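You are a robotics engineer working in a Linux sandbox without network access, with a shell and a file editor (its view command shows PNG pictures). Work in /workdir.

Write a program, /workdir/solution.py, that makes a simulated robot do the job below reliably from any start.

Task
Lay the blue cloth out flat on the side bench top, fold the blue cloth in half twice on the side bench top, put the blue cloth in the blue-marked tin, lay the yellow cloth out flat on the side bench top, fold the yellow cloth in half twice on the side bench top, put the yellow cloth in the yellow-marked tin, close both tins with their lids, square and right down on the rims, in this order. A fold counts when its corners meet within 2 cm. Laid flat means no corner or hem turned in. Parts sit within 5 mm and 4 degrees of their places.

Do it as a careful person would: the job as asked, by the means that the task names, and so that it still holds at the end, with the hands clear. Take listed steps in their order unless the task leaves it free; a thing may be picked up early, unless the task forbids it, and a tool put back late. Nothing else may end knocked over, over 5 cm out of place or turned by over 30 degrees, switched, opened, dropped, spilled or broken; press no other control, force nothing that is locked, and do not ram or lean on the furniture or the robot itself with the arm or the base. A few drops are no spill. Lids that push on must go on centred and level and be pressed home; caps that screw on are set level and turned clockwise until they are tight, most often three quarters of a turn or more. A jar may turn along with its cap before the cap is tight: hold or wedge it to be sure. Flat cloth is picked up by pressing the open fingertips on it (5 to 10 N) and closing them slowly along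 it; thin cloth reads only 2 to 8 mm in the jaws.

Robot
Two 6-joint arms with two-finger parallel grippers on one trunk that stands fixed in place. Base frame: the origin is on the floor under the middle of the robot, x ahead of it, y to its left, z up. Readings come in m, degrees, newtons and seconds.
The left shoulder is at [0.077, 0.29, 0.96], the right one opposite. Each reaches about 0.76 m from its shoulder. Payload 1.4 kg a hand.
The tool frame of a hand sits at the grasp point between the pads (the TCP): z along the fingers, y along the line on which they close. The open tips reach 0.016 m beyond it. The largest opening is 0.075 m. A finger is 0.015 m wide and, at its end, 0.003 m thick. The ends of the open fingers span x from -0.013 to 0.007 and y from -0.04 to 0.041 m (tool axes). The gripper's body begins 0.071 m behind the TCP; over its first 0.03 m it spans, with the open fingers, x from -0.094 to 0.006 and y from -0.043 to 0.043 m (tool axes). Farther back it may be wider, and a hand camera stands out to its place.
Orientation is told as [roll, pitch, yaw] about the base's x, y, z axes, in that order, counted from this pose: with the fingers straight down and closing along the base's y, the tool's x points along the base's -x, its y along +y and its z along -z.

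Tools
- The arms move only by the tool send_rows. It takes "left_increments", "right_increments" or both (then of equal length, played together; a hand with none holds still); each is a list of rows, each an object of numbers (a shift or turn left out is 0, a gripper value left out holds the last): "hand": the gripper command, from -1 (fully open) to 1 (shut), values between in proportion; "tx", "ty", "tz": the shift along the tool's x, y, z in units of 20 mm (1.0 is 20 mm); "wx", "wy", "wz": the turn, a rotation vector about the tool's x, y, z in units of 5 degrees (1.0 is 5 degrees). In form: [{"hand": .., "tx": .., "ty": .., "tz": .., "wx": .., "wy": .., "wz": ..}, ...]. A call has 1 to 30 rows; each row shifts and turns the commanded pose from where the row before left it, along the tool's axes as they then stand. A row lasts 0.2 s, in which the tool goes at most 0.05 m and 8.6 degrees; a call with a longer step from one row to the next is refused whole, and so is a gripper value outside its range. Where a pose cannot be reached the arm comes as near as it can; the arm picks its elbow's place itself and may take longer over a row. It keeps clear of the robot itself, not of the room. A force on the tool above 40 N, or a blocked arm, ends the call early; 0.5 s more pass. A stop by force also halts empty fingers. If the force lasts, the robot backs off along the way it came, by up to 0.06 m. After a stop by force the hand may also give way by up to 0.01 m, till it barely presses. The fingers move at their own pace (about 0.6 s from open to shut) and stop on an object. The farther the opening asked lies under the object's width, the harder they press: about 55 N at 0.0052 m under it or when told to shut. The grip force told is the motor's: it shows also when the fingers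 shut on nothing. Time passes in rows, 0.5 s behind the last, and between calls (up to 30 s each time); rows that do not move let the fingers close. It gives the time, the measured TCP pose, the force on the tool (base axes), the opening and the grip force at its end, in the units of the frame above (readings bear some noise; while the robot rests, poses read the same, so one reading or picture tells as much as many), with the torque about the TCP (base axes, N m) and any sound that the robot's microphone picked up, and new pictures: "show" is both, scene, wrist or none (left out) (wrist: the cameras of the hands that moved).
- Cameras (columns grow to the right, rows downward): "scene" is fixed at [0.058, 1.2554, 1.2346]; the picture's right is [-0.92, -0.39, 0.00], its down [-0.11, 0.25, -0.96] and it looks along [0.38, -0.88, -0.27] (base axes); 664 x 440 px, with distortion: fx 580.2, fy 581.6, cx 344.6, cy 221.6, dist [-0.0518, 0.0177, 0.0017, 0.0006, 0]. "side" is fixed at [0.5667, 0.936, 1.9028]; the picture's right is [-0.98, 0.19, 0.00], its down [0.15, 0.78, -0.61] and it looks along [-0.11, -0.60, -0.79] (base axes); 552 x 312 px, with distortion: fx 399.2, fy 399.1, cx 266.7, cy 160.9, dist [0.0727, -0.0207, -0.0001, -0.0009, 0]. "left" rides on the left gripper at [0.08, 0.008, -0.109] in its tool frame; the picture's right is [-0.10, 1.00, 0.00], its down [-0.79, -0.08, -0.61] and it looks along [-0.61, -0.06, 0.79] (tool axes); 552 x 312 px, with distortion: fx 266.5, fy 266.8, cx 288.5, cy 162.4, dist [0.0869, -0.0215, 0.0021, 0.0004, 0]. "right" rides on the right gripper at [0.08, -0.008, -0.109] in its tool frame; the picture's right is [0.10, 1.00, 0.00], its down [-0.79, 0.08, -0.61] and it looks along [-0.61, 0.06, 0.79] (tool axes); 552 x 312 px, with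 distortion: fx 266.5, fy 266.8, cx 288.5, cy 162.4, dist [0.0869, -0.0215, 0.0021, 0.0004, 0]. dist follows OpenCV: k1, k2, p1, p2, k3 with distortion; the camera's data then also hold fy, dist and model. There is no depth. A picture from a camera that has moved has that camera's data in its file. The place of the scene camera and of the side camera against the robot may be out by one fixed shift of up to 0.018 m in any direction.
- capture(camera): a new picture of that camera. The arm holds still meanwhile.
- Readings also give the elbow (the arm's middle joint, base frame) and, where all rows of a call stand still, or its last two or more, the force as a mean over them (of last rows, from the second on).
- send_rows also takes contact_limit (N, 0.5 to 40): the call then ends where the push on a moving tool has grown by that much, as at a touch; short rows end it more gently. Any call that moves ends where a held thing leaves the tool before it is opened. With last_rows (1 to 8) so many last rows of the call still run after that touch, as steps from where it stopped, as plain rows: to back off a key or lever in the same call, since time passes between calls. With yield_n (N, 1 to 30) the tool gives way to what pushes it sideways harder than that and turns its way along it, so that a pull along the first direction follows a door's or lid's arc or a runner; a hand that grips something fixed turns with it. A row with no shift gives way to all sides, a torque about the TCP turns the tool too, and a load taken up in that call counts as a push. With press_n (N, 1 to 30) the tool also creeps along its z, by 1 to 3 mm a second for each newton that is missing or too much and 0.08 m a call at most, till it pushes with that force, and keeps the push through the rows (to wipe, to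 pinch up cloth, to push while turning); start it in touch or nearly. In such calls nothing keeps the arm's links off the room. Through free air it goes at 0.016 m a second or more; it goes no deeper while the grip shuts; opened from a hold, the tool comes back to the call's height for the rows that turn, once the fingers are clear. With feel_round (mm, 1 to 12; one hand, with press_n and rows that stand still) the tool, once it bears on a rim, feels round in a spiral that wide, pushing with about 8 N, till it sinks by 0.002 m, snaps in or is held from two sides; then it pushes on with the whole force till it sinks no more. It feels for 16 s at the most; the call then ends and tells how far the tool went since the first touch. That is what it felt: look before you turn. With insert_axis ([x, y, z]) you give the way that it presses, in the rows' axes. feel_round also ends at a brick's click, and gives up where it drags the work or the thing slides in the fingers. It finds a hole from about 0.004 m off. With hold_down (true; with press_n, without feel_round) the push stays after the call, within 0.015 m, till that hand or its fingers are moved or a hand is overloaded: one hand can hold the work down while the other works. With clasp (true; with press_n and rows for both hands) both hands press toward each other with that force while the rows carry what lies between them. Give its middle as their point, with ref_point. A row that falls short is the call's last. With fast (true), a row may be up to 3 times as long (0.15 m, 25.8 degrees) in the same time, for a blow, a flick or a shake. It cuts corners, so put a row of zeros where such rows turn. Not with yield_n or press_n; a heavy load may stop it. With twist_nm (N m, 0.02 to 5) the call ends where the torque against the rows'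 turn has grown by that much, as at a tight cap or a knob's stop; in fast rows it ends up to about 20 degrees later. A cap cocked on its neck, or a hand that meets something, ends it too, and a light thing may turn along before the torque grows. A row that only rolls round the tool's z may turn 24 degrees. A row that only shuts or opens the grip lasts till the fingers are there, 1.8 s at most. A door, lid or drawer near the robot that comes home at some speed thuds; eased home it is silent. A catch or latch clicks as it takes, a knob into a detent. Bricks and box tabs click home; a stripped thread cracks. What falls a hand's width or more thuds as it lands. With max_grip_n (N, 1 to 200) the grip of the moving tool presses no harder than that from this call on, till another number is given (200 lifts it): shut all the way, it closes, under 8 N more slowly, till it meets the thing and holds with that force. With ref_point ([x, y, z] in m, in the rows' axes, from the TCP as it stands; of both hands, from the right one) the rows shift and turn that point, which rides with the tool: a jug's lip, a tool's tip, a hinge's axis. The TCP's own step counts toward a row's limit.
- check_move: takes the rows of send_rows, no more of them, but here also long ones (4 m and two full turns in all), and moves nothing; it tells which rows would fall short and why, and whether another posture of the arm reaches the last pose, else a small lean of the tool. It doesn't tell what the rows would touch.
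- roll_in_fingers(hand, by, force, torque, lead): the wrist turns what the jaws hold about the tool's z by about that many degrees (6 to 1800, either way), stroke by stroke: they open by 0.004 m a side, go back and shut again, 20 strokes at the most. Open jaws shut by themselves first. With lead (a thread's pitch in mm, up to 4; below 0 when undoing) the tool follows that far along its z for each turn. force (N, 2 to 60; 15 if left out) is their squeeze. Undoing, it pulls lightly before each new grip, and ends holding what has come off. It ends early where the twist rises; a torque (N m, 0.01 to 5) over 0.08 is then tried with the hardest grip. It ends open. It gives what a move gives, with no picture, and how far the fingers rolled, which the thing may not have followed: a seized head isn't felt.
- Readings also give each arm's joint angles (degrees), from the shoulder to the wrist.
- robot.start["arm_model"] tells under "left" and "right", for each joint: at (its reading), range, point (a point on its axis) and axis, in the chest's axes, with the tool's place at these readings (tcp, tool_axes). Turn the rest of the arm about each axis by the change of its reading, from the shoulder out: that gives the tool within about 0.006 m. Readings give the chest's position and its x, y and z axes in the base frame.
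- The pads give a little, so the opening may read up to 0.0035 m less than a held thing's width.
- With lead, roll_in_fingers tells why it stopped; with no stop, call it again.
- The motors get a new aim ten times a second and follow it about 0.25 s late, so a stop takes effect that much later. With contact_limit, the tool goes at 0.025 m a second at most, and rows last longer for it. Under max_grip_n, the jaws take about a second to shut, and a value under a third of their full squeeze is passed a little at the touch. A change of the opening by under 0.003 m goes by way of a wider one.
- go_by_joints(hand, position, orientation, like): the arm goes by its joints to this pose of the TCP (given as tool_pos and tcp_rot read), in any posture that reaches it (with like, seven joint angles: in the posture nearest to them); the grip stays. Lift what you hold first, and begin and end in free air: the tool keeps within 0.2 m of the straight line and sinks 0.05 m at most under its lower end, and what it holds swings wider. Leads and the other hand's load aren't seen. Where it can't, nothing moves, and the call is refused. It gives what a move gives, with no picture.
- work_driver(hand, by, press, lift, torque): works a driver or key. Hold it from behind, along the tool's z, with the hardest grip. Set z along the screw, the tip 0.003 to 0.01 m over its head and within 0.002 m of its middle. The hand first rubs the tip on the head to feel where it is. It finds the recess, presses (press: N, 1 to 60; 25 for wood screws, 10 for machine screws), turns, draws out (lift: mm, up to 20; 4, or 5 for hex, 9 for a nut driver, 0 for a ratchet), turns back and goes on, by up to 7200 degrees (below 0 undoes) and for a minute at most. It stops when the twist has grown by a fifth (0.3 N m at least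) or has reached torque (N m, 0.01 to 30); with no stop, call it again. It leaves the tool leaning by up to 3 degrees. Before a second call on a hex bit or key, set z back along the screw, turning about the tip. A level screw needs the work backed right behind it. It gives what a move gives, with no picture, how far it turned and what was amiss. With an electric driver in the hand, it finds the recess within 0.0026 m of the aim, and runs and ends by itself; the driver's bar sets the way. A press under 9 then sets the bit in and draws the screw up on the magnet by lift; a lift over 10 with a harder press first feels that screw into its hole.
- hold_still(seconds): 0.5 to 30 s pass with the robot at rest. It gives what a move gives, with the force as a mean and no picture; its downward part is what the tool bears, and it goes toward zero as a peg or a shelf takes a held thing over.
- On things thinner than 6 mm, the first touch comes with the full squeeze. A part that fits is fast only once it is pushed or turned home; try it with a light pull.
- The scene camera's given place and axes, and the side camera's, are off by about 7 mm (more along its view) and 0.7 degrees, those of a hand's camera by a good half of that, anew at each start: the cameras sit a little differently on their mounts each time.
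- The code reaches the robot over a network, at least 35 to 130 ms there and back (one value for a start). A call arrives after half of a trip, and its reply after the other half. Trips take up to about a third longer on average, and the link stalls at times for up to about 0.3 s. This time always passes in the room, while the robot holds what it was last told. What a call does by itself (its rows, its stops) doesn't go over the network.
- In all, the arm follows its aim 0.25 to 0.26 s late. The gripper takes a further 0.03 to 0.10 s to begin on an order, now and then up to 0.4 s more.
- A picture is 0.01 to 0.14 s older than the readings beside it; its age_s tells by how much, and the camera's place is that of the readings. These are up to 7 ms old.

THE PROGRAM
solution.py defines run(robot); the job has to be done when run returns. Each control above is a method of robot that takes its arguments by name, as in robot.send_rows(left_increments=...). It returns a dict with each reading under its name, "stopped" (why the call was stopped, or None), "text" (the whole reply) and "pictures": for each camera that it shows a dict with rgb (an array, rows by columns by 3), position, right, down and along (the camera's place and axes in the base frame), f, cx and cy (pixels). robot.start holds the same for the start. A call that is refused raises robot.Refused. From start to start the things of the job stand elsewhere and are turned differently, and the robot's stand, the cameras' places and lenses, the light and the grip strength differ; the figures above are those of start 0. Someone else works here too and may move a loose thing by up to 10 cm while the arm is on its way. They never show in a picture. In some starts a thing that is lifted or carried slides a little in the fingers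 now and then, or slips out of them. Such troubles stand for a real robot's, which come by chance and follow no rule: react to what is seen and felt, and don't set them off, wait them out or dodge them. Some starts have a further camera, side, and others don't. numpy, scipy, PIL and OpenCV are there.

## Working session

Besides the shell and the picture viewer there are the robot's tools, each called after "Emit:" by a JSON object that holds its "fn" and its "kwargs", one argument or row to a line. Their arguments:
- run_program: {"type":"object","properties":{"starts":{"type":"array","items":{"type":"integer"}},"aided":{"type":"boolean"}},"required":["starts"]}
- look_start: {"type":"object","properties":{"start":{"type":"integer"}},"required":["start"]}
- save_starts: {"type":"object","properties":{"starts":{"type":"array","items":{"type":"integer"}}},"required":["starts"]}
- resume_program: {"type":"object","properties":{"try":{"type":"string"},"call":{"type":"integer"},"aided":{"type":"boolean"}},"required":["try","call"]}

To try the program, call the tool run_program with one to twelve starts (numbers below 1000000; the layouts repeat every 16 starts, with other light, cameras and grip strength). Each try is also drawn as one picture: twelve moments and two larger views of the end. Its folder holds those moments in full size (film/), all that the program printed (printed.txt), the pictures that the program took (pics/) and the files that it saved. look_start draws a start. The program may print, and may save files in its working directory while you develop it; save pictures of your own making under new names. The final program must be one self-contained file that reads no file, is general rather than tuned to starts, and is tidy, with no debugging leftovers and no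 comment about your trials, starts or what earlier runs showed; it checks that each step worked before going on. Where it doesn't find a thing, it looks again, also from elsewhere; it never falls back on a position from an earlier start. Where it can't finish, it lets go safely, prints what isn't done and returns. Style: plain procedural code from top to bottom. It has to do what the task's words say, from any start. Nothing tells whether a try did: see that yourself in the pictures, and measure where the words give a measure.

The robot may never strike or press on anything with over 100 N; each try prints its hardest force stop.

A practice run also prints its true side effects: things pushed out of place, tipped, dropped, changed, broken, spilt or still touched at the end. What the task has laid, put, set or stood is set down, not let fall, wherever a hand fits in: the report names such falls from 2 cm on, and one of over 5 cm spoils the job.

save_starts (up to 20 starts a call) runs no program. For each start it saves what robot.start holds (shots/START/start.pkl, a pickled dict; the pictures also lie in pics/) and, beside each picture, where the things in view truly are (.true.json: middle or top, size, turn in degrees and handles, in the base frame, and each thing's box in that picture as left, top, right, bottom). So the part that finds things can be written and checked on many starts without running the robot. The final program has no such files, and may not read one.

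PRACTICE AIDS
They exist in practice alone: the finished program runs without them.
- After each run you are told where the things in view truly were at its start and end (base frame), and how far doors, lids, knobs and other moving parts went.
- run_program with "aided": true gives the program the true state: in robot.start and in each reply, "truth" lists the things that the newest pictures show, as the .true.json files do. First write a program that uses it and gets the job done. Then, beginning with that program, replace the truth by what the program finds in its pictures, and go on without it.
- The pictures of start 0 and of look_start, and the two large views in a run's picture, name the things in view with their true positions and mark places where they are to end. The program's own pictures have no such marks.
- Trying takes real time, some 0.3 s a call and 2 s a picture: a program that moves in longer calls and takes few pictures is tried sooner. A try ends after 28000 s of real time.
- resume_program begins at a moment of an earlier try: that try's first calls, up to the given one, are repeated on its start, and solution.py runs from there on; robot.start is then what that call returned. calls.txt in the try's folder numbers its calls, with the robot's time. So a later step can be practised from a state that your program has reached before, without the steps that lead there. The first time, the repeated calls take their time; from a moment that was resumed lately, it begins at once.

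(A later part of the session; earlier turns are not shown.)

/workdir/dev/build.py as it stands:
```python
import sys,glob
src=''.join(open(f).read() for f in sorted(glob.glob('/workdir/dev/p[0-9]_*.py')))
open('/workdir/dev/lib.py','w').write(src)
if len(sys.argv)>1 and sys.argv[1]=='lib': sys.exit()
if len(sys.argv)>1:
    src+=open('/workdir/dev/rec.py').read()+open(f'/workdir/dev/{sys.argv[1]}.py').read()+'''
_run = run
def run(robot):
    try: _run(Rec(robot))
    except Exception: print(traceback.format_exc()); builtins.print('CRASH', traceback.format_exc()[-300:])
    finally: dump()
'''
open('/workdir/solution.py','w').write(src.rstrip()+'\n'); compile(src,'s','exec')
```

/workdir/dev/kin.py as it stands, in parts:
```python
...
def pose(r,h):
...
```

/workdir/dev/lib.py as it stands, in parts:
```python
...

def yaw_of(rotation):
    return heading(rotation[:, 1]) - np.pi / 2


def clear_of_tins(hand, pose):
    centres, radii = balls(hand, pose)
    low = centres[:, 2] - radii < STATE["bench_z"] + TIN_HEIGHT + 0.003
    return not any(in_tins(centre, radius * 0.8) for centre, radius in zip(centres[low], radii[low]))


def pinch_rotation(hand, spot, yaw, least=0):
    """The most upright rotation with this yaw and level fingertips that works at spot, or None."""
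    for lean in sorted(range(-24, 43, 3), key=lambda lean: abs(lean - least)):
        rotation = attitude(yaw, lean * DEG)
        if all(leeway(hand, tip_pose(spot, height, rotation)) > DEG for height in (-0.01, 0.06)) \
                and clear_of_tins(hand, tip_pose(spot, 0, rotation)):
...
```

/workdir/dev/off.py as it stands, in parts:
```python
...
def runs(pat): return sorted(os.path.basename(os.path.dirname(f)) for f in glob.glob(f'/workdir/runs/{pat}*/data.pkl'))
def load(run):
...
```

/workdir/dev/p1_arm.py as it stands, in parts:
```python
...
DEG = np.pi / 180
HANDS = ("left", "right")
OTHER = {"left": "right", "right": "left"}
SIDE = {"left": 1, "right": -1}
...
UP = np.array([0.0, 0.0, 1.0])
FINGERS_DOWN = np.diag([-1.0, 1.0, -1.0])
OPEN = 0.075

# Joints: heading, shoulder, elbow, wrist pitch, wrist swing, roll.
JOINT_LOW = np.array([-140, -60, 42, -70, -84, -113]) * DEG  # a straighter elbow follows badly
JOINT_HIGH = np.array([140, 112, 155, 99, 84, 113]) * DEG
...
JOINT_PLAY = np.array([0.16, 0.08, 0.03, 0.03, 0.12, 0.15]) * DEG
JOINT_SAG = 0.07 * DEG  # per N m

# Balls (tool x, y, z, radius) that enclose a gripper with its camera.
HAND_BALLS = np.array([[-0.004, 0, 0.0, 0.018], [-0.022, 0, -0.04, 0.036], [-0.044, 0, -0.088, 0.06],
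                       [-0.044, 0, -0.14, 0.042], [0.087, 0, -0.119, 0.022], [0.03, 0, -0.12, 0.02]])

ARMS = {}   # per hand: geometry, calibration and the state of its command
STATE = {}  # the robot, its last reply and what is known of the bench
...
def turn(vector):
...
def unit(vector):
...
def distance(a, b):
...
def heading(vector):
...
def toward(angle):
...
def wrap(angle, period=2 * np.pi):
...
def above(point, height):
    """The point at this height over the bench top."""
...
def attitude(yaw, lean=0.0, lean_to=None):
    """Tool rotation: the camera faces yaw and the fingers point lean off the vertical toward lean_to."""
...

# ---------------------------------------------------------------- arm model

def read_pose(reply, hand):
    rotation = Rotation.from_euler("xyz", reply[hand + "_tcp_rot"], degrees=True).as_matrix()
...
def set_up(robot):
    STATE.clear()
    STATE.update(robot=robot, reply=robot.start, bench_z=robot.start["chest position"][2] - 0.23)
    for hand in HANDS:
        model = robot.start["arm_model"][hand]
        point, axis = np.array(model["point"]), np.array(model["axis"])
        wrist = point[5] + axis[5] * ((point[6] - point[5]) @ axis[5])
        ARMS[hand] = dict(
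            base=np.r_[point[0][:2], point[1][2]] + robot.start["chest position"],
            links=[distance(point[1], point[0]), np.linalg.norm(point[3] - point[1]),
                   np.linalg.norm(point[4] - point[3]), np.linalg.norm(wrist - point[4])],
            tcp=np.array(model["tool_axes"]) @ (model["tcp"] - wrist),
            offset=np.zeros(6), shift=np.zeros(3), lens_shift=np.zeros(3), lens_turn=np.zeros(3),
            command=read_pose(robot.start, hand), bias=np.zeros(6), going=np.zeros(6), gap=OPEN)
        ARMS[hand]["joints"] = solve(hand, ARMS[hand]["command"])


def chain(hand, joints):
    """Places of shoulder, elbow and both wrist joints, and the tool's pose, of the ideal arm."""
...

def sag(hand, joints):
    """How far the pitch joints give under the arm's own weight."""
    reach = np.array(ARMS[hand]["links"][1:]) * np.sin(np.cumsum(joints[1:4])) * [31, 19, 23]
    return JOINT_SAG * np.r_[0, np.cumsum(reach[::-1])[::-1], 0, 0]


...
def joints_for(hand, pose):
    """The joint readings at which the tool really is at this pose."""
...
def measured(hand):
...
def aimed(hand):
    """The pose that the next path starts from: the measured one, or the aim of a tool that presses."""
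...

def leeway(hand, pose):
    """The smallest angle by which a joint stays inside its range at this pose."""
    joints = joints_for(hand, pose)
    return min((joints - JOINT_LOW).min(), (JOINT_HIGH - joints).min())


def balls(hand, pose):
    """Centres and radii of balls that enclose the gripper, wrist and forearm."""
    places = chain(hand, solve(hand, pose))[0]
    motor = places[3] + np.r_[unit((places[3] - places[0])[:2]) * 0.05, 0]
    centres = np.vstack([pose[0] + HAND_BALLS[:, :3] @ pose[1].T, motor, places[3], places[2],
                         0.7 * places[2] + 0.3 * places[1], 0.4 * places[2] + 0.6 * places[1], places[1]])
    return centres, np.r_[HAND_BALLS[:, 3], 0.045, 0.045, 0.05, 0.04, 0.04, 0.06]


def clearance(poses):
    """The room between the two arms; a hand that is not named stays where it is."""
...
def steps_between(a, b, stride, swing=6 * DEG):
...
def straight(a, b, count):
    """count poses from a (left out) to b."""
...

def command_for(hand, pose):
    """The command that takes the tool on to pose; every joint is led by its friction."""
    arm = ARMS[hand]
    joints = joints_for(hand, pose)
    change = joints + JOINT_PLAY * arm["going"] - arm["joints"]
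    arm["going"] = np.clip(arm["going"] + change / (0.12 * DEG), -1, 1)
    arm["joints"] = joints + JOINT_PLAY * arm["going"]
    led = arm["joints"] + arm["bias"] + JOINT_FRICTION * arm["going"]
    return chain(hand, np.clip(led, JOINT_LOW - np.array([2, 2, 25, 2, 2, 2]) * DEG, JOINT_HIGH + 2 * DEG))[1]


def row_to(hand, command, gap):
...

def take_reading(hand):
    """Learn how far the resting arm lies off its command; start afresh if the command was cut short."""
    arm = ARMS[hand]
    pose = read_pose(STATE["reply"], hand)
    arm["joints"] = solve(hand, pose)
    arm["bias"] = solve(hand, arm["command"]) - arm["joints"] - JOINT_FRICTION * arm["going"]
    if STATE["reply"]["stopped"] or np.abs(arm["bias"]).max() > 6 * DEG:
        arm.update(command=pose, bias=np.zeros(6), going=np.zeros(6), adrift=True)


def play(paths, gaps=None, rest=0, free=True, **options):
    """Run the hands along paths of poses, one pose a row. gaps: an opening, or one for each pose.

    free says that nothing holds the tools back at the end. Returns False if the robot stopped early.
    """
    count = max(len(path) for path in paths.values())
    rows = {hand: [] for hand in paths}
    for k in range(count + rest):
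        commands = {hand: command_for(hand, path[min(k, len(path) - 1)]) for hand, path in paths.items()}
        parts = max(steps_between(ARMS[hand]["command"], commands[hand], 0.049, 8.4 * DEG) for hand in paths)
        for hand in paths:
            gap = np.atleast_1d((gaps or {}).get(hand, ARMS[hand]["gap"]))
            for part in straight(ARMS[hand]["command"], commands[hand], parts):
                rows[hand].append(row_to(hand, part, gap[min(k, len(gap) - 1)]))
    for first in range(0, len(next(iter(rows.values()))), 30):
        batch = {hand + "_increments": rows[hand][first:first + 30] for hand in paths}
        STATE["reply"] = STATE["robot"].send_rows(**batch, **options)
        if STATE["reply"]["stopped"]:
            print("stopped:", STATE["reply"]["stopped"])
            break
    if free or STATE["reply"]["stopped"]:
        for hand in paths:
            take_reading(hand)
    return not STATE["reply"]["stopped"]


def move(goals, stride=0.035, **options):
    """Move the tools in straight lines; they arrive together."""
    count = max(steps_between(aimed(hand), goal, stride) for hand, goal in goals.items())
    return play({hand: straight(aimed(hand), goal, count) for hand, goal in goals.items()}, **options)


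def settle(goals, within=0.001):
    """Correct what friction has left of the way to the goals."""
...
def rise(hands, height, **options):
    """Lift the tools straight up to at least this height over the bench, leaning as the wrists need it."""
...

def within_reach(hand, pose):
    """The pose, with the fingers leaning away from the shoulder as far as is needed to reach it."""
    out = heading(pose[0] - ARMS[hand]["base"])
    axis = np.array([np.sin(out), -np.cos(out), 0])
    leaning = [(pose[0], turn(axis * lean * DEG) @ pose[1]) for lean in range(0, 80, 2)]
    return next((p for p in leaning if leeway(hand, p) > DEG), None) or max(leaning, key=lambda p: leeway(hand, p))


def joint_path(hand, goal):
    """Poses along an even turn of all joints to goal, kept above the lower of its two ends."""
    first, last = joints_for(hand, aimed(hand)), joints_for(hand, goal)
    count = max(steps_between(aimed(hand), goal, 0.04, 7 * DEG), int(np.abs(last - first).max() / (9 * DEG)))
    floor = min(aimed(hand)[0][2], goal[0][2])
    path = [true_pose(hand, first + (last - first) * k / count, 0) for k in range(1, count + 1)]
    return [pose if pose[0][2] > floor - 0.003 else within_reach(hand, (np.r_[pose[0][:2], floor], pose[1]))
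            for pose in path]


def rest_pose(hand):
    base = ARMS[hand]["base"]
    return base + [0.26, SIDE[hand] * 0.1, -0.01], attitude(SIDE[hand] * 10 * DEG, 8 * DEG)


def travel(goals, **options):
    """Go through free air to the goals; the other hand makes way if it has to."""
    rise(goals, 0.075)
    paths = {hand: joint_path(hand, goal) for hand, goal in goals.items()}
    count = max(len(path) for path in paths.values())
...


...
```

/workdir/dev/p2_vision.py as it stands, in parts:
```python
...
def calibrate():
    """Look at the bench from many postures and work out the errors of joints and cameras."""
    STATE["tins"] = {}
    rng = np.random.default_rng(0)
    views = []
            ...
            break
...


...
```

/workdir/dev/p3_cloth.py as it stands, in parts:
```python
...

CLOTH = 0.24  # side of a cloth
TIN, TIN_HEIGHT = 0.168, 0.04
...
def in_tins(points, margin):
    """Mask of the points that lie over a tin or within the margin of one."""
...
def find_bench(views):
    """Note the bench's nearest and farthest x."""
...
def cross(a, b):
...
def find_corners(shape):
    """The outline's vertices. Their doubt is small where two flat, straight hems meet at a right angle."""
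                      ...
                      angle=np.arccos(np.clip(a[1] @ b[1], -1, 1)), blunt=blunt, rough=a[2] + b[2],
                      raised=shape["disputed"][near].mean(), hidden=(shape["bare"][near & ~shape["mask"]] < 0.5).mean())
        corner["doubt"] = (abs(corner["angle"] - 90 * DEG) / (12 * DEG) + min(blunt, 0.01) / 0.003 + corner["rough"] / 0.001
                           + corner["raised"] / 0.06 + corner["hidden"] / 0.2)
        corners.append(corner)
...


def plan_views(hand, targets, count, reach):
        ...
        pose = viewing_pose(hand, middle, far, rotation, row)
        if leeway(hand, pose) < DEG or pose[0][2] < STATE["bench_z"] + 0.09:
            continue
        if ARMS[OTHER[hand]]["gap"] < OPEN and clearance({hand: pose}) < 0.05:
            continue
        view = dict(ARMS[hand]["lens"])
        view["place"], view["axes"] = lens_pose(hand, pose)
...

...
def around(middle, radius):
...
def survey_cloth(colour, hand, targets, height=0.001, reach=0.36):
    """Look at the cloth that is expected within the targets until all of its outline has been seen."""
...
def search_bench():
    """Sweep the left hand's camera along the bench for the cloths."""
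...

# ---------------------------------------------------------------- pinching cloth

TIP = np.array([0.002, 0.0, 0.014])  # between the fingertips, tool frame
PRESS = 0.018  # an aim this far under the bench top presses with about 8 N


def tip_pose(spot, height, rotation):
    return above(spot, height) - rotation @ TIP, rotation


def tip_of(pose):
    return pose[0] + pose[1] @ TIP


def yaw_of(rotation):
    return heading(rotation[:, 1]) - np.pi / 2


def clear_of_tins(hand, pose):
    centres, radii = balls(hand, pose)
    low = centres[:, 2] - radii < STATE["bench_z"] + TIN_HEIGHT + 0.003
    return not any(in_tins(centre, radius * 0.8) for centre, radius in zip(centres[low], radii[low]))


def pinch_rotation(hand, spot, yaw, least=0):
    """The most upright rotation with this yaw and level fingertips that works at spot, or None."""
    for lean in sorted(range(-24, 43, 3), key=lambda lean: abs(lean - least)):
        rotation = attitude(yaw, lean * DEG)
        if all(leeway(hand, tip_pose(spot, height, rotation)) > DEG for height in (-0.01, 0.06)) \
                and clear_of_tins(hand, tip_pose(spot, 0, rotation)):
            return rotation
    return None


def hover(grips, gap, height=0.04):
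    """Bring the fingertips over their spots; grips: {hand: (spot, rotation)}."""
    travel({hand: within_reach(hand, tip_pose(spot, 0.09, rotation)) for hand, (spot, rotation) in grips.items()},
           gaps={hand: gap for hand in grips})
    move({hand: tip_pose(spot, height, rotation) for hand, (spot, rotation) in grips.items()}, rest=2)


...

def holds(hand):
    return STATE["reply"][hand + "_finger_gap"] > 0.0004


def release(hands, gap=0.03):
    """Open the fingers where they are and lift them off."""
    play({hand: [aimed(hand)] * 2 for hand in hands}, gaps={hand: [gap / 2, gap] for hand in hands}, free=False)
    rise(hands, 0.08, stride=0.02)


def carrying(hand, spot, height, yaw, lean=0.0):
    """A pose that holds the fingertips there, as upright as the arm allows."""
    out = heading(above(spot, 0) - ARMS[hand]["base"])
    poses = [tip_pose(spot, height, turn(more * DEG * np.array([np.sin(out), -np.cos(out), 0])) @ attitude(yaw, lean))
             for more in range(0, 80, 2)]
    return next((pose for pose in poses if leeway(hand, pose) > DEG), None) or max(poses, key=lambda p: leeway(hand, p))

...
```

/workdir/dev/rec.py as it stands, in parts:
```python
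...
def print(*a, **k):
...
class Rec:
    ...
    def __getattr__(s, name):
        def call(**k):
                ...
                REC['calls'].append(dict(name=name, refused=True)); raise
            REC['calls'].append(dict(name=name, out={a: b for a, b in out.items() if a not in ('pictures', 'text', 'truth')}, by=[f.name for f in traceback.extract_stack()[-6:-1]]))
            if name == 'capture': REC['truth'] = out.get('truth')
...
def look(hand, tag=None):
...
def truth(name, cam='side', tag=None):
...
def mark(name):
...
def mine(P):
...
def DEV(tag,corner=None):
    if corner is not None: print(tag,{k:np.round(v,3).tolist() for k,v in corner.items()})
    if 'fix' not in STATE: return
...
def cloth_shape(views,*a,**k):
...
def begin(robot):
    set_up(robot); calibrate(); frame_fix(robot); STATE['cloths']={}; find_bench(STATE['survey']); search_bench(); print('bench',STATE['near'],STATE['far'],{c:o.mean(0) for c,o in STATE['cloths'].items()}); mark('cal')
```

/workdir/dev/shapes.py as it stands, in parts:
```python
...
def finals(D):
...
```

```bash
cd /workdir/dev; python3 - <<'E'
import re
s=open('p1_arm.py').read()
a=s.index('HAND_BALLS = '); b=s.index('ARMS = {}')
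s=s[:a]+'''HAND_BALLS = np.array([[-0.004, 0, 0.0, 0.016], [-0.03, 0.028, -0.046, 0.014], [-0.03, -0.028, -0.046, 0.014],
                       [-0.084, 0.034, -0.072, 0.013], [-0.084, -0.034, -0.072, 0.013],
                       [-0.003, 0.036, -0.084, 0.012], [-0.003, -0.036, -0.084, 0.012], [-0.044, 0, -0.09, 0.035],
                       [-0.042, 0, -0.14, 0.033], [0.085, 0, -0.117, 0.018], [0.035, 0, -0.119, 0.012]])

'''+s[b:]
a=s.index('def leeway'); b=s.index('def balls')
s=s[:a]+'''def ball_centres(pose):
    return pose[0] + HAND_BALLS[:, :3] @ pose[1].T


def leeway(hand, pose):
    """The smallest angle by which the joints stay in range and the gripper off the trunk, wall and bench."""
    joints = joints_for(hand, pose)
    x, y, z = (ball_centres(chain(hand, joints)[1]) - ARMS[hand]["base"]).T
    plate = np.hypot(np.maximum(x - 0.112, 0), np.maximum(np.abs(z + 0.138) - 0.036, 0))
    foot = np.sqrt(x * x + y * y + np.maximum(z, 0) ** 2) - 0.075
    x, _, z = ball_centres(pose).T
    bench = np.r_[1, z[1:] - min(STATE["bench_z"], z[0] - 0.012)]
    room = np.min([plate, foot, STATE["far"] - x, bench] - HAND_BALLS[:, 3])
    return min((joints - JOINT_LOW).min(), (JOINT_HIGH - joints).min(), room / 0.35)


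'''+s[b:]
s=s.replace("np.vstack([pose[0] + HAND_BALLS[:, :3] @ pose[1].T, motor","np.vstack([ball_centres(pose), motor").replace("0.045, 0.045, 0.05, 0.04, 0.04, 0.06]","0.04, 0.035, 0.05, 0.055, 0.04, 0.065]")
s=s.replace('''bench_z=robot.start["chest position"][2] - 0.23)''','''bench_z=robot.start["chest position"][2] - 0.23, far=np.inf,
                 tins={}, cloths={})''')
s=s.replace('''    if STATE["reply"]["stopped"] or np.abs(arm["bias"]).max() > 6 * DEG:''','''    if cut_short() or np.abs(arm["bias"]).max() > 6 * DEG:''')
s=s.replace('''def take_reading(hand):''','''def cut_short():
    """Why the last call didn't take the tools to their aims, or None."""
    return STATE["reply"]["stopped"] or ("out of reach" if "out of reach" in STATE["reply"]["text"] else None)


def take_reading(hand):''')
a=s.index('''        if STATE["reply"]["stopped"]:
            print'''); b=s.index('def move')
s=s[:a]+'''        if cut_short():
            print("move cut short:", cut_short())
            break
    if free or cut_short():
        for hand in paths:
            take_reading(hand)
    return not cut_short()


'''+s[b:]
a=s.index('def within_reach'); b=s.index('def joint_path')
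s=s[:a]+'''def within_reach(hand, pose):
    """The pose, leant about the fingertips toward or away from the shoulder as far as is needed to reach it."""
    out, tip = heading(pose[0] - ARMS[hand]["base"]), tip_of(pose)
    tried = []
    for lean in sorted(range(-40, 80, 2), key=abs):
        rotation = turn(lean * DEG * np.array([np.sin(out), -np.cos(out), 0])) @ pose[1]
        tried.append((leeway(hand, (tip - rotation @ TIP, rotation)), rotation))
        if tried[-1][0] > DEG:
            break
    rotation = max(tried, key=lambda option: option[0])[1]
    return tip - rotation @ TIP, rotation


'''+s[b:]
a=s.index('''    return [pose if pose[0][2] > floor'''); b=s.index('def rest_pose')
s=s[:a]+'''    return [within_reach(hand, (np.r_[position[:2], max(position[2], floor)], rotation))
            for position, rotation in path[:-1]] + [goal]


'''+s[b:]
a=s.index('def travel')
s=s[:a]+'''def regain(hand):
    """Give an empty hand whose command was cut short a known one again."""
    arm = ARMS[hand]
    position, rotation = chain(hand, joints_for(hand, within_reach(hand, measured(hand))))[1]
    angles = Rotation.from_matrix(rotation @ FINGERS_DOWN).as_euler("xyz", degrees=True)
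    try:
        STATE["reply"] = STATE["robot"].go_by_joints(hand=hand, position=position.tolist(), orientation=angles.tolist())
    except STATE["robot"].Refused:
        return
    arm.update(command=(position, rotation), going=np.zeros(6), adrift=False)
    take_reading(hand)


def travel(goals, **options):
    """Go through free air to the goals; a hand that is in the way makes room first."""
    rise(goals, 0.075)
    for hand in goals:
        if ARMS[hand]["adrift"]:
            regain(hand)
    paths = {hand: joint_path(hand, goal) for hand, goal in goals.items()}
    count = max(len(path) for path in paths.values())
    room = min(clearance({hand: path[min(k, len(path) - 1)] for hand, path in paths.items()}) for k in range(count))
    if room < min(0.03, clearance({}) - 0.002) and (len(goals) == 1 or room < clearance(goals) - 0.002):
        away = list(goals) if len(goals) == 2 else [OTHER[hand] for hand in goals]
        rise(away, 0.075)
        move({hand: aside(hand, aimed(hand)) for hand in away})
        play({hand: joint_path(hand, aside(hand, goals[hand]) if hand in goals else rest_pose(hand)) for hand in away})
        paths = {hand: joint_path(hand, goal) for hand, goal in goals.items()}
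    return play(paths, **options)


def aside(hand, pose):
    return within_reach(hand, (pose[0] + [0, SIDE[hand] * 0.09, 0.01], pose[1]))


def park(hands=HANDS):
    travel({hand: rest_pose(hand) for hand in hands}, gaps={hand: OPEN for hand in hands})
'''
s=s.replace("going=np.zeros(6), gap=OPEN)","going=np.zeros(6), gap=OPEN, adrift=False)")
s=s.replace('''OPEN = 0.075
''','''OPEN = 0.075
TIP = np.array([0.002, 0.0, 0.014])  # between the fingertips, tool frame
''')
s=s.replace('''

# ---------------------------------------------------------------- arm model''','''

def yaw_of(rotation):
    return wrap(heading(rotation[:, 1]) - np.pi / 2)


def tip_pose(spot, height, rotation):
    return above(spot, height) - rotation @ TIP, rotation


def tip_of(pose):
    return pose[0] + pose[1] @ TIP


# ---------------------------------------------------------------- arm model''')
open('p1_arm.py','w').write(s)
s=open('p2_vision.py').read()
s=s.replace('''            if (centres[:8, 0] - radii[:8]).min() > ARMS[hand]["base"][0] + 0.08 \\
                    and (centres[:, 0] + radii)''','''            if (centres[:, 0] + radii)''').replace('''    STATE["tins"] = {}
''','')
open('p2_vision.py','w').write(s)
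E
grep -n "cut\|stopp" ../runs/007_start*/log.txt | head; python3 - <<'E'
import pickle,collections
D=pickle.load(open('/workdir/runs/007_start0/data.pkl','rb'))
for i in (79,80,81,82,119,120,121,122): c=D['calls'][i]; print(i,c['name'],c['by'][-2:],{k:v for k,v in c['out'].items() if k.startswith('left') and 'joint' not in k and 'elbow' not in k})
print([t for t in D['truth'] if 'blue cloth' in t['name']])
E
```

```text
79 send_rows ['move', 'play'] {'left_tool_pos': [0.3498, 0.3211, 0.7623], 'left_tcp_rot': [1.2, -1.4, 28.4], 'left_contact_force': [0.1, -0.5, 1.6], 'left_mean force': [0.18, -0.22, 0.86], 'left_ft_torque': [-0.02, 0.02, 0.01], 'left_finger_gap': 0.0337, 'left_gripper_force': 0.0}
80 send_rows ['pinch', 'play'] {'left_tool_pos': [0.3482, 0.3193, 0.7442], 'left_tcp_rot': [-0.1, -0.3, 28.6], 'left_contact_force': [-2.3, -0.6, 17.3], 'left_mean force': [-1.25, -0.07, 17.14], 'left_ft_torque': [0.07, -0.07, -0.01], 'left_finger_gap': 0.0016, 'left_gripper_force': 55.4}
81 send_rows ['carry', 'play'] {'left_tool_pos': [0.4802, -0.0451, 1.089], 'left_tcp_rot': [-44.6, -11.5, 40.7], 'left_contact_force': [-3.6, 2.5, -2.0], 'left_mean force': [-2.45, 2.03, -2.17], 'left_ft_torque': [0.05, 0.06, -0.01], 'left_finger_gap': 0.0016, 'left_gripper_force': 54.8}
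82 send_rows ['carry', 'play'] {'left_tool_pos': [0.3392, 0.2286, 0.7675], 'left_tcp_rot': [-0.1, -1.7, 35.1], 'left_contact_force': [-1.2, -0.6, 1.3], 'left_ft_torque': [-0.09, -0.03, 0.01], 'left_finger_gap': 0.0016, 'left_gripper_force': 55.0}
119 capture ['look', 'look'] {}
120 send_rows ['move', 'play'] {'left_tool_pos': [0.4585, 0.0379, 0.7669], 'left_tcp_rot': [1.8, -2.5, -91.7], 'left_contact_force': [-1.7, 0.8, 0.7], 'left_mean force': [-0.99, 0.37, 0.74], 'left_ft_torque': [-0.06, 0.01, 0.06], 'left_finger_gap': 0.0342, 'left_gripper_force': 0.1}
121 send_rows ['pinch', 'play'] {'left_tool_pos': [0.463, 0.0373, 0.7487], 'left_tcp_rot': [3.2, -2.5, -91.4], 'left_contact_force': [-0.8, -0.8, 6.4], 'left_mean force': [-0.83, -0.48, 7.33], 'left_ft_torque': [0.06, 0.07, 0.05], 'left_finger_gap': 0.0, 'left_gripper_force': 42.0}
122 capture ['truth', 'snap'] {}
[{'name': 'blue cloth', 'centre': [0.391, 0.206, 0.747], 'corners': [[0.386, 0.108, 0.731], [0.496, 0.208, 0.731], [0.357, 0.273, 0.756], [0.329, 0.144, 0.742]], 'top_z': 0.777, 'own_corners': [[0.496, 0.208, 0.731], [0.386, 0.108, 0.731], [0.439, 0.166, 0.731], [0.349, 0.262, 0.731]], 'lies_open': 0.29}]
```

```bash
cd /workdir/dev; python3 - <<'E'
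s=open('p1_arm.py').read()
s=s.replace('''JOINT_SAG = 0.07 * DEG  # per N m
''','''JOINT_SAG = 0.07 * DEG  # per N m
JOINT_STIFFNESS = np.array([80, 80, 80, 20, 20, 20])  # N m per radian
''')
s=s.replace('''def sag(hand''','''def give(hand, joints, force):
    """How far the joints give when the fingertips push with this force."""
    tips = [tip_of(chain(hand, joints + 0.001 * step)[1]) for step in np.vstack([np.zeros(6), np.eye(6)])]
    return (np.array(tips[1:]) - tips[0]) @ force / 0.001 / JOINT_STIFFNESS


def sag(hand''')
s=s.replace('''def command_for(hand, pose):
    """The command that takes the tool on to pose; every joint is led by its friction."""''','''def command_for(hand, pose, push):
    """The command that takes the tool on to pose and pushes down there; every joint is led by its friction."""''')
s=s.replace('''    return chain(hand, np.clip(led''','''    if push:
        led += give(hand, joints, -push * UP)
    return chain(hand, np.clip(led''')
s=s.replace('''def play(paths, gaps=None, rest=0, free=True, **options):
    """Run the hands along paths of poses, one pose a row. gaps: an opening, or one for each pose.

''','''def item(values, k):
    values = np.atleast_1d(values)
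    return values[min(k, len(values) - 1)]


def play(paths, gaps=None, push=0, rest=0, free=True, **options):
    """Run the hands along paths of poses, one pose a row.

    Each hand's gap, and the downward push in newtons, is one value or one for each pose.
''')
s=s.replace("command_for(hand, path[min(k, len(path) - 1)]) for","command_for(hand, path[min(k, len(path) - 1)], item(push, k)) for")
s=s.replace('''            gap = np.atleast_1d((gaps or {}).get(hand, ARMS[hand]["gap"]))
''','''            gap = item((gaps or {}).get(hand, ARMS[hand]["gap"]), k)
''').replace("row_to(hand, part, gap[min(k, len(gap) - 1)])","row_to(hand, part, gap)")
open('p1_arm.py','w').write(s)

s=open('p3_cloth.py').read()
s=s[:s.index('# ---------------------------------------------------------------- pinching cloth')].rstrip()+'\n'
s=s.replace("CLOTH = 0.24 ","CLOTH = 0.235 ")
s=s.replace('''        if ARMS[OTHER[hand]]["gap"] < OPEN and clearance({hand: pose}) < 0.05:
            continue
''','')
s=s.replace('''hidden=(shape["bare"][near & ~shape["mask"]] < 0.5).mean())''','''hidden=((shape["bare"] < 0.5) & ~shape["mask"])[near].mean())''').replace('corner["hidden"] / 0.2','corner["hidden"] / 0.15')
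s=s.replace('''        if leeway(hand, pose) < DEG or pose[0][2] < STATE["bench_z"] + 0.09:''','''        if pose[0][2] < STATE["bench_z"] + 0.09 or leeway(hand, pose) < 2.5 * DEG:''')
open('p3_cloth.py','w').write(s)
open('p4_flat.py','w').write('''

# ---------------------------------------------------------------- pinching cloth

PINCH_GAP = 0.03
PINCH_PUSH = 7.0
INSET = 0.016  # from a corner to the middle of its pinch


def clear_of_tins(pose):
    centres, radii = ball_centres(pose), HAND_BALLS[:, 3]
    low = centres[:, 2] - radii < STATE["bench_z"] + TIN_HEIGHT + 0.005
    return not in_tins(centres[low], radii[low] + 0.005).any()


def pinch_rotation(hand, spot, yaw, least=0):
    """The most upright rotation with this yaw and level fingertips that works at spot, or None."""
    for lean in sorted(range(-21, 43, 3), key=lambda lean: abs(lean - least)):
        rotation = attitude(yaw, lean * DEG)
        if all(leeway(hand, tip_pose(spot, height, rotation)) > DEG for height in (0, 0.04)) \\
                and clear_of_tins(tip_pose(spot, 0, rotation)):
            return rotation
    return None


def hover(grips, gap, height=0.04):
    """Bring the fingertips over their spots; grips: {hand: (spot, rotation)}."""
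    return travel({hand: within_reach(hand, tip_pose(spot, 0.09, rotation)) for hand, (spot, rotation) in grips.items()},
                  gaps={hand: gap for hand in grips}) \\
        and move({hand: tip_pose(spot, height, rotation) for hand, (spot, rotation) in grips.items()}, rest=2)


def pinch(grips):
    """Press the hovering fingertips on the cloth and shut them slowly."""
    low = {hand: tip_pose(spot, 0.014, rotation) for hand, (spot, rotation) in grips.items()}
    move(low, stride=0.012, rest=2)
    settle(low, 0.002)
    return play({hand: straight(aimed(hand), tip_pose(spot, -0.001, rotation), 2) for hand, (spot, rotation) in grips.items()},
                gaps={hand: np.r_[[ARMS[hand]["gap"]] * 4, np.linspace(ARMS[hand]["gap"], 0, 6)] for hand in grips},
                push=[0, 0, PINCH_PUSH / 2, PINCH_PUSH], rest=8, free=False)


def holds(hand):
    return STATE["reply"][hand + "_finger_gap"] > 0.0004


def release(outward, gap=0.024):
    """Open the fingers, drawing each hand off outward so that it strokes the hem down, and lift them."""
    play({hand: [within_reach(hand, (aimed(hand)[0] + np.r_[way, 0] * far, aimed(hand)[1]))
                 for far in (gap / 4, gap / 2, gap, 1.5 * gap)] for hand, way in outward.items()},
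         gaps={hand: [gap / 2, gap] for hand in outward}, free=False)
    rise(outward, 0.08, stride=0.02)


def carry(routes, stride=0.025, **options):
    """Move the fingertips through waypoints (x, y, height, yaw, lean); the hands pass them together."""
    paths = {hand: [] for hand in routes}
    last = {hand: aimed(hand) for hand in routes}
    for k in range(len(next(iter(routes.values())))):
        goals = {hand: within_reach(hand, tip_pose(route[k], route[k][2], attitude(*route[k][3:])))
                 for hand, route in routes.items()}
        count = max(steps_between(last[hand], goals[hand], stride) for hand in routes)
        for hand in routes:
            paths[hand] += [within_reach(hand, pose) for pose in straight(last[hand], goals[hand], count)]
        last = goals
    return play(paths, **options) and all(holds(hand) for hand in routes)


def here(hand, height):
    """The waypoint at this height over the place of the fingertips."""
    rotation = aimed(hand)[1]
    yaw = yaw_of(rotation)
    return np.r_[tip_of(aimed(hand))[:2], height, yaw, np.arcsin(rotation[:2, 2] @ toward(yaw))]


def set_down(colour):
    """Lower cloth that the hands may still hold on to the free part of the bench and let go."""
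    hands = [hand for hand in HANDS if ARMS[hand]["gap"] == 0]
    if not hands:
        return
    tips = np.array([tip_of(measured(hand)) for hand in hands])
    if tips[:, 2].max() > STATE["bench_z"] + 0.1:
        shift = np.r_[work_spot(colour) - tips[:, :2].mean(0), 0, 0, 0]
        carry({hand: [here(hand, 0.25) + shift, here(hand, 0.03) + shift] for hand in hands})
    else:
        carry({hand: [here(hand, 0.012)] for hand in hands})
    release({hand: np.zeros(2) for hand in hands})


# ---------------------------------------------------------------- laying flat

def work_spot(colour):
    """The middle of the place for the flat cloth: near the robot, between the tins and the other cloth."""
    x = max(STATE["near"] + 0.025, ARMS["left"]["base"][0] + 0.21) + CLOTH / 2
    edge = max(tin[1] for tin in STATE["tins"].values()) + TIN / 2
    room = CLOTH + 0.14
    for other, outline in STATE["cloths"].items():
        beside = outline[np.abs(outline[:, 0] - x) < CLOTH / 2 + 0.07]
        if other != colour and len(beside):
            room = min(room, beside[:, 1].min() - edge)
    return np.array([x, edge + max(room / 2 + 0.005, CLOTH / 2 + 0.035)])


def corner_grips(hand, corner, twist):
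    """Ways to pinch a corner that is then to be turned by twist, the best first."""
    spot = corner["at"] + INSET * toward(corner["inward"])
    out, natural = heading(spot - ARMS[hand]["base"][:2]), -SIDE[hand] * 20 * DEG
    if hand not in corner:
        yaws = out + wrap(corner["inward"] + np.arange(0, 360, 22.5) * DEG - out)
        corner[hand] = [(yaw, pinch_rotation(hand, spot, yaw)) for yaw in yaws if abs(yaw - out) < 120 * DEG]
    grips = []
    for yaw, rotation in corner[hand]:
        if rotation is not None:
            final = np.clip(yaw + twist, natural - 65 * DEG, natural + 65 * DEG)
            cost = 2 * abs(yaw + twist - final) + 0.2 * abs(final - natural) + np.arccos(min(-rotation[2, 2], 1)) \\
                + abs(wrap(yaw + np.pi / 2 - corner["inward"], np.pi))
            grips.append(dict(corner=corner, spot=spot, rotation=rotation, yaw=final, cost=cost))
    return sorted(grips, key=lambda grip: grip["cost"])


def pinch_corners(colour, grips):
    """Hover over the corners, find each again from close by and pinch them."""
    spots = {hand: (grip["spot"], grip["rotation"]) for hand, grip in grips.items()}
    if not hover(spots, PINCH_GAP):
        return False
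    for hand, grip in grips.items():
        corner = grip["corner"]
        DEV(hand, corner)
        shape = cloth_shape([look(hand)], colour, corner["at"], 0.07)
        if shape is None or np.linalg.norm(shape["points"][shape["mask"]] - grip["spot"], axis=1).min() > 0.006:
            return False
        again = [c for c in find_corners(shape) if distance(c["at"], corner["at"]) < 0.008 and c["doubt"] < 4]
        if again and corner["raised"] < 0.08:
            spots[hand] = grip["spot"] + again[0]["at"] - corner["at"], grip["rotation"]
    return pinch(spots) and carry({hand: [here(hand, 0.04)] for hand in grips})


def spread(middle, way, yaws):
    """Lift the cloth by two corners, pull it taut and lay it down moving along x that way (+1, -1)."""
    def row(x, width, height):
        return {hand: np.array([x, middle[1] + SIDE[hand] * width / 2, height, yaws[hand], 0]) for hand in HANDS}

    def through(*rows):
        return {hand: [each[hand] for each in rows] for hand in HANDS}

    def span():
        return distance(*(tip_of(measured(hand)) for hand in HANDS))

    first, last, high = middle[0] - way * (CLOTH / 2 + 0.07), middle[0] + way * (CLOTH / 2 - 0.02), CLOTH + 0.045
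    if way > 0:
        first = max(first, STATE["near"] - 0.03, ARMS["left"]["base"][0] + 0.18)
    top = row(first, np.clip(span(), 0.17, 0.28), high)
    half = {hand: (here(hand, 0.18) + top[hand]) / 2 for hand in HANDS}
    apart = np.r_[unit((half["left"] - half["right"])[:2]) * (max(span(), 0.17) - distance(*half.values())) / 2, 0, 0, 0]
    if not carry(through({hand: half[hand] + SIDE[hand] * apart for hand in HANDS}, top), stride=0.03, rest=1):
        return False
    for width in (CLOTH - 0.005, CLOTH + 0.04):
        if span() < width and not carry(through(row(first, width, high)), stride=0.008, rest=3, free=False):
            return False
        print("taut at", width, span(), STATE["reply"]["left_contact_force"], STATE["reply"]["right_contact_force"])
        if span() < width - 0.012:
            break
    DEV("taut")
    width = span() - 0.004
    middle = middle + [0, max(width - CLOTH + 0.02, 0) / 2]
    if not carry(through(row(first, width, high - 0.035), row(first + way * 0.07, width, CLOTH - 0.05),
                         row(last - way * 0.015, width, 0.025), row(last, width, 0.005)), stride=0.02, free=False):
        return False
    release({hand: unit(np.array([way, SIDE[hand]])) for hand in HANDS})
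    return True


def draw_out(colour, shape):
    """Lift the heap by its surest corner and trail it over the bench, so that more corners show."""
    grips = [grip for corner in find_corners(shape)[:6]
             for grip in corner_grips("left", corner, wrap(-75 * DEG - corner["inward"]))[:1]]
    if not grips:
        return False
    grip = min(grips, key=lambda grip: grip["corner"]["doubt"] + 0.4 * grip["cost"])
    if not pinch_corners(colour, {"left": grip}):
        return False
    tail, head = work_spot(colour) + [0.05, -0.1], work_spot(colour) + [-0.04, 0.19]
    yaw = grip["yaw"]
    if not carry({"left": [np.r_[(shape["middle"] + grip["spot"]) / 2, 0.22, (here("left", 0)[3] + yaw) / 2],
                           np.r_[(shape["middle"] + tail) / 2, 0.34, yaw], np.r_[tail, 0.34, yaw]]}, stride=0.03, rest=3):
        return False
    if not carry({"left": [np.r_[0.8 * tail + 0.2 * head, 0.26, yaw], np.r_[0.1 * tail + 0.9 * head, 0.03, yaw],
                           np.r_[head, 0.006, yaw]]}, free=False):
        return False
    release({"left": unit(head - tail)})
    return True


def hem_between(shape, a, b):
    """How far the outline strays from the straight line between two of its corners."""
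    outline = np.roll(shape["outline"], -a["index"], 0)
    off = np.abs(cross(outline - a["at"], unit(b["at"] - a["at"])))
    return min(part.max() for part in np.split(off, [(b["index"] - a["index"]) % len(outline)]))


def best_pair(shape):
    """Grips for both hands on two sure corners, neighbours if possible, and the way to lay them; or None."""
    options = []
    for a, b in itertools.permutations([corner for corner in find_corners(shape)[:5] if corner["doubt"] < 5.5], 2):
        edge = a["at"] - b["at"]
        twist = wrap(np.pi / 2 - heading(edge))
        if np.linalg.norm(edge) < 0.55 * CLOTH or abs(twist) > 110 * DEG:
            continue
        cost = a["doubt"] + b["doubt"] + abs(twist) + min(hem_between(shape, a, b) / 0.01, 3) \\
            + min(abs(np.linalg.norm(edge) - 0.97 * CLOTH) / 0.015, 3)
        for left, right in itertools.product(corner_grips("left", a, twist)[:6], corner_grips("right", b, twist)[:6]):
            if clearance({"left": tip_pose(left["spot"], 0.02, left["rotation"]),
                          "right": tip_pose(right["spot"], 0.02, right["rotation"])}) > 0.02:
                way = 1 if cross(edge, shape["middle"] - b["at"]) > 0 else -1
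                options.append((cost + left["cost"] + right["cost"], {"left": left, "right": right}, way))
    return min(options, key=lambda option: option[0])[1:] if options else None


def open_further(colour, shape):
    pair = best_pair(shape) if shape["area"] > 0.36 * CLOTH ** 2 else None
    if pair is None:
        return draw_out(colour, shape)
    grips, way = pair
    print("way", way)
    return pinch_corners(colour, grips) and spread(work_spot(colour), way, {hand: grips[hand]["yaw"] for hand in HANDS})
''')
s=open('rec.py').read()
s=s.replace("by=[f.name","cmd={h:ARMS[h]['command'] for h in ARMS},by=[f.name")
s=s.replace("print(tag,{k:np.round(v,3).tolist() for k,v in corner.items()})","print(tag,corner['at'],'doubt %.1f'%corner['doubt'],end=' ' if 'fix' in STATE else '\\n')")
s=s.replace("STATE['cloths']={}; find_bench(STATE['survey']); search_bench()","find_bench(STATE['survey']); park(['right']); search_bench()")
open('rec.py','w').write(s)
open('x_flat.py','w').write('''
def holds(hand):
    r=STATE['reply']; t=truth(STATE['colour']+' cloth'); tip=tip_of(measured(hand))
    ok=t is None or tip[2]-STATE['bench_z']<0.02 or (t['top_z']-.73>tip[2]-STATE['bench_z']-0.01 and (r[hand+'_finger_gap']>0.0004 or np.linalg.norm(mine(t['own_corners'])+[0,0,STATE['bench_z']]-tip,axis=1).min()<0.035))
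    if not ok or r[hand+'_finger_gap']<0.001 or sys._getframe(3).f_code.co_name=='pinch_corners':
        print('   holds',hand,ok,r[hand+'_finger_gap'],r[hand+'_gripper_force'],None if t is None else min(mine(t['own_corners'])+[0,0,STATE['bench_z']]-tip,key=np.linalg.norm)); look(hand,'holds')
    return ok
def run(robot):
    begin(robot); colour=STATE['colour']='blue'
    play({'left':[aimed('left')]*4},gaps={'left':0}); print('empty',STATE['reply']['left_finger_gap'],STATE['reply']['left_gripper_force'])
    for k in range(5):
        shape=survey_cloth(colour,'left',STATE['cloths'][colour]); t=DEV('state'); mark('state')
        if k==4: break
        done=open_further(colour,shape)
        print('done',done); set_down(colour); park(['right']); STATE['cloths'][colour]=around(work_spot(colour),0.16) if done else STATE['cloths'][colour]
''')
E
python3 build.py x_flat; python3 - <<'E'
import sys; sys.path.insert(0,'/workdir/dev')
from shapes import *
import time
for r in runs('007'):
    D=load(r)
    for ids,a,k,by in finals(D)[:3]:
        s=cloth_shape([D['views'][i] for i in ids],*a,**k); t=time.time(); p=best_pair(s); print(r,p and (p[1],[(g['spot'],round(g['yaw']/DEG),round(g['cost'],1)) for g in p[0].values()]),[len(corner_grips('left',c,0)) for c in find_corners(s)[:3]],round(time.time()-t,1))
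E
```

```text
007_start0 None [10, 11, 10] 0.1
007_start0 (-1, [(array([0.335, 0.092]), -20, np.float64(0.8)), (array([0.52 , 0.067]), -13, np.float64(0.8))]) [10, 9, 11] 0.3
007_start0 (1, [(array([0.456, 0.045]), -35, np.float64(0.1)), (array([ 0.299, -0.069]), 18, np.float64(0.0))]) [10, 11, 11] 0.2
007_start2 (-1, [(array([0.243, 0.233]), -5, np.float64(0.2)), (array([0.341, 0.097]), -2, np.float64(0.2))]) [11, 10, 10] 0.2
007_start2 None [10, 10, 11] 0.2
007_start2 None [10, 11, 11] 0.1
007_start4 (-1, [(array([0.228, 0.346]), 42, np.float64(0.2)), (array([0.273, 0.174]), 30, np.float64(0.7))]) [9, 10, 3] 0.2
007_start4 (-1, [(array([0.228, 0.346]), 41, np.float64(0.2)), (array([0.275, 0.175]), 31, np.float64(0.7))]) [10, 10, 11] 0.2
007_start4 (-1, [(array([0.228, 0.346]), 42, np.float64(0.2)), (array([0.275, 0.175]), 31, np.float64(0.7))]) [10, 10, 11] 0.2
007_start6 None [11, 11, 11] 0.1
007_start6 None [10, 11, 11] 0.1
007_start6 None [6, 4, 11] 0.2
```

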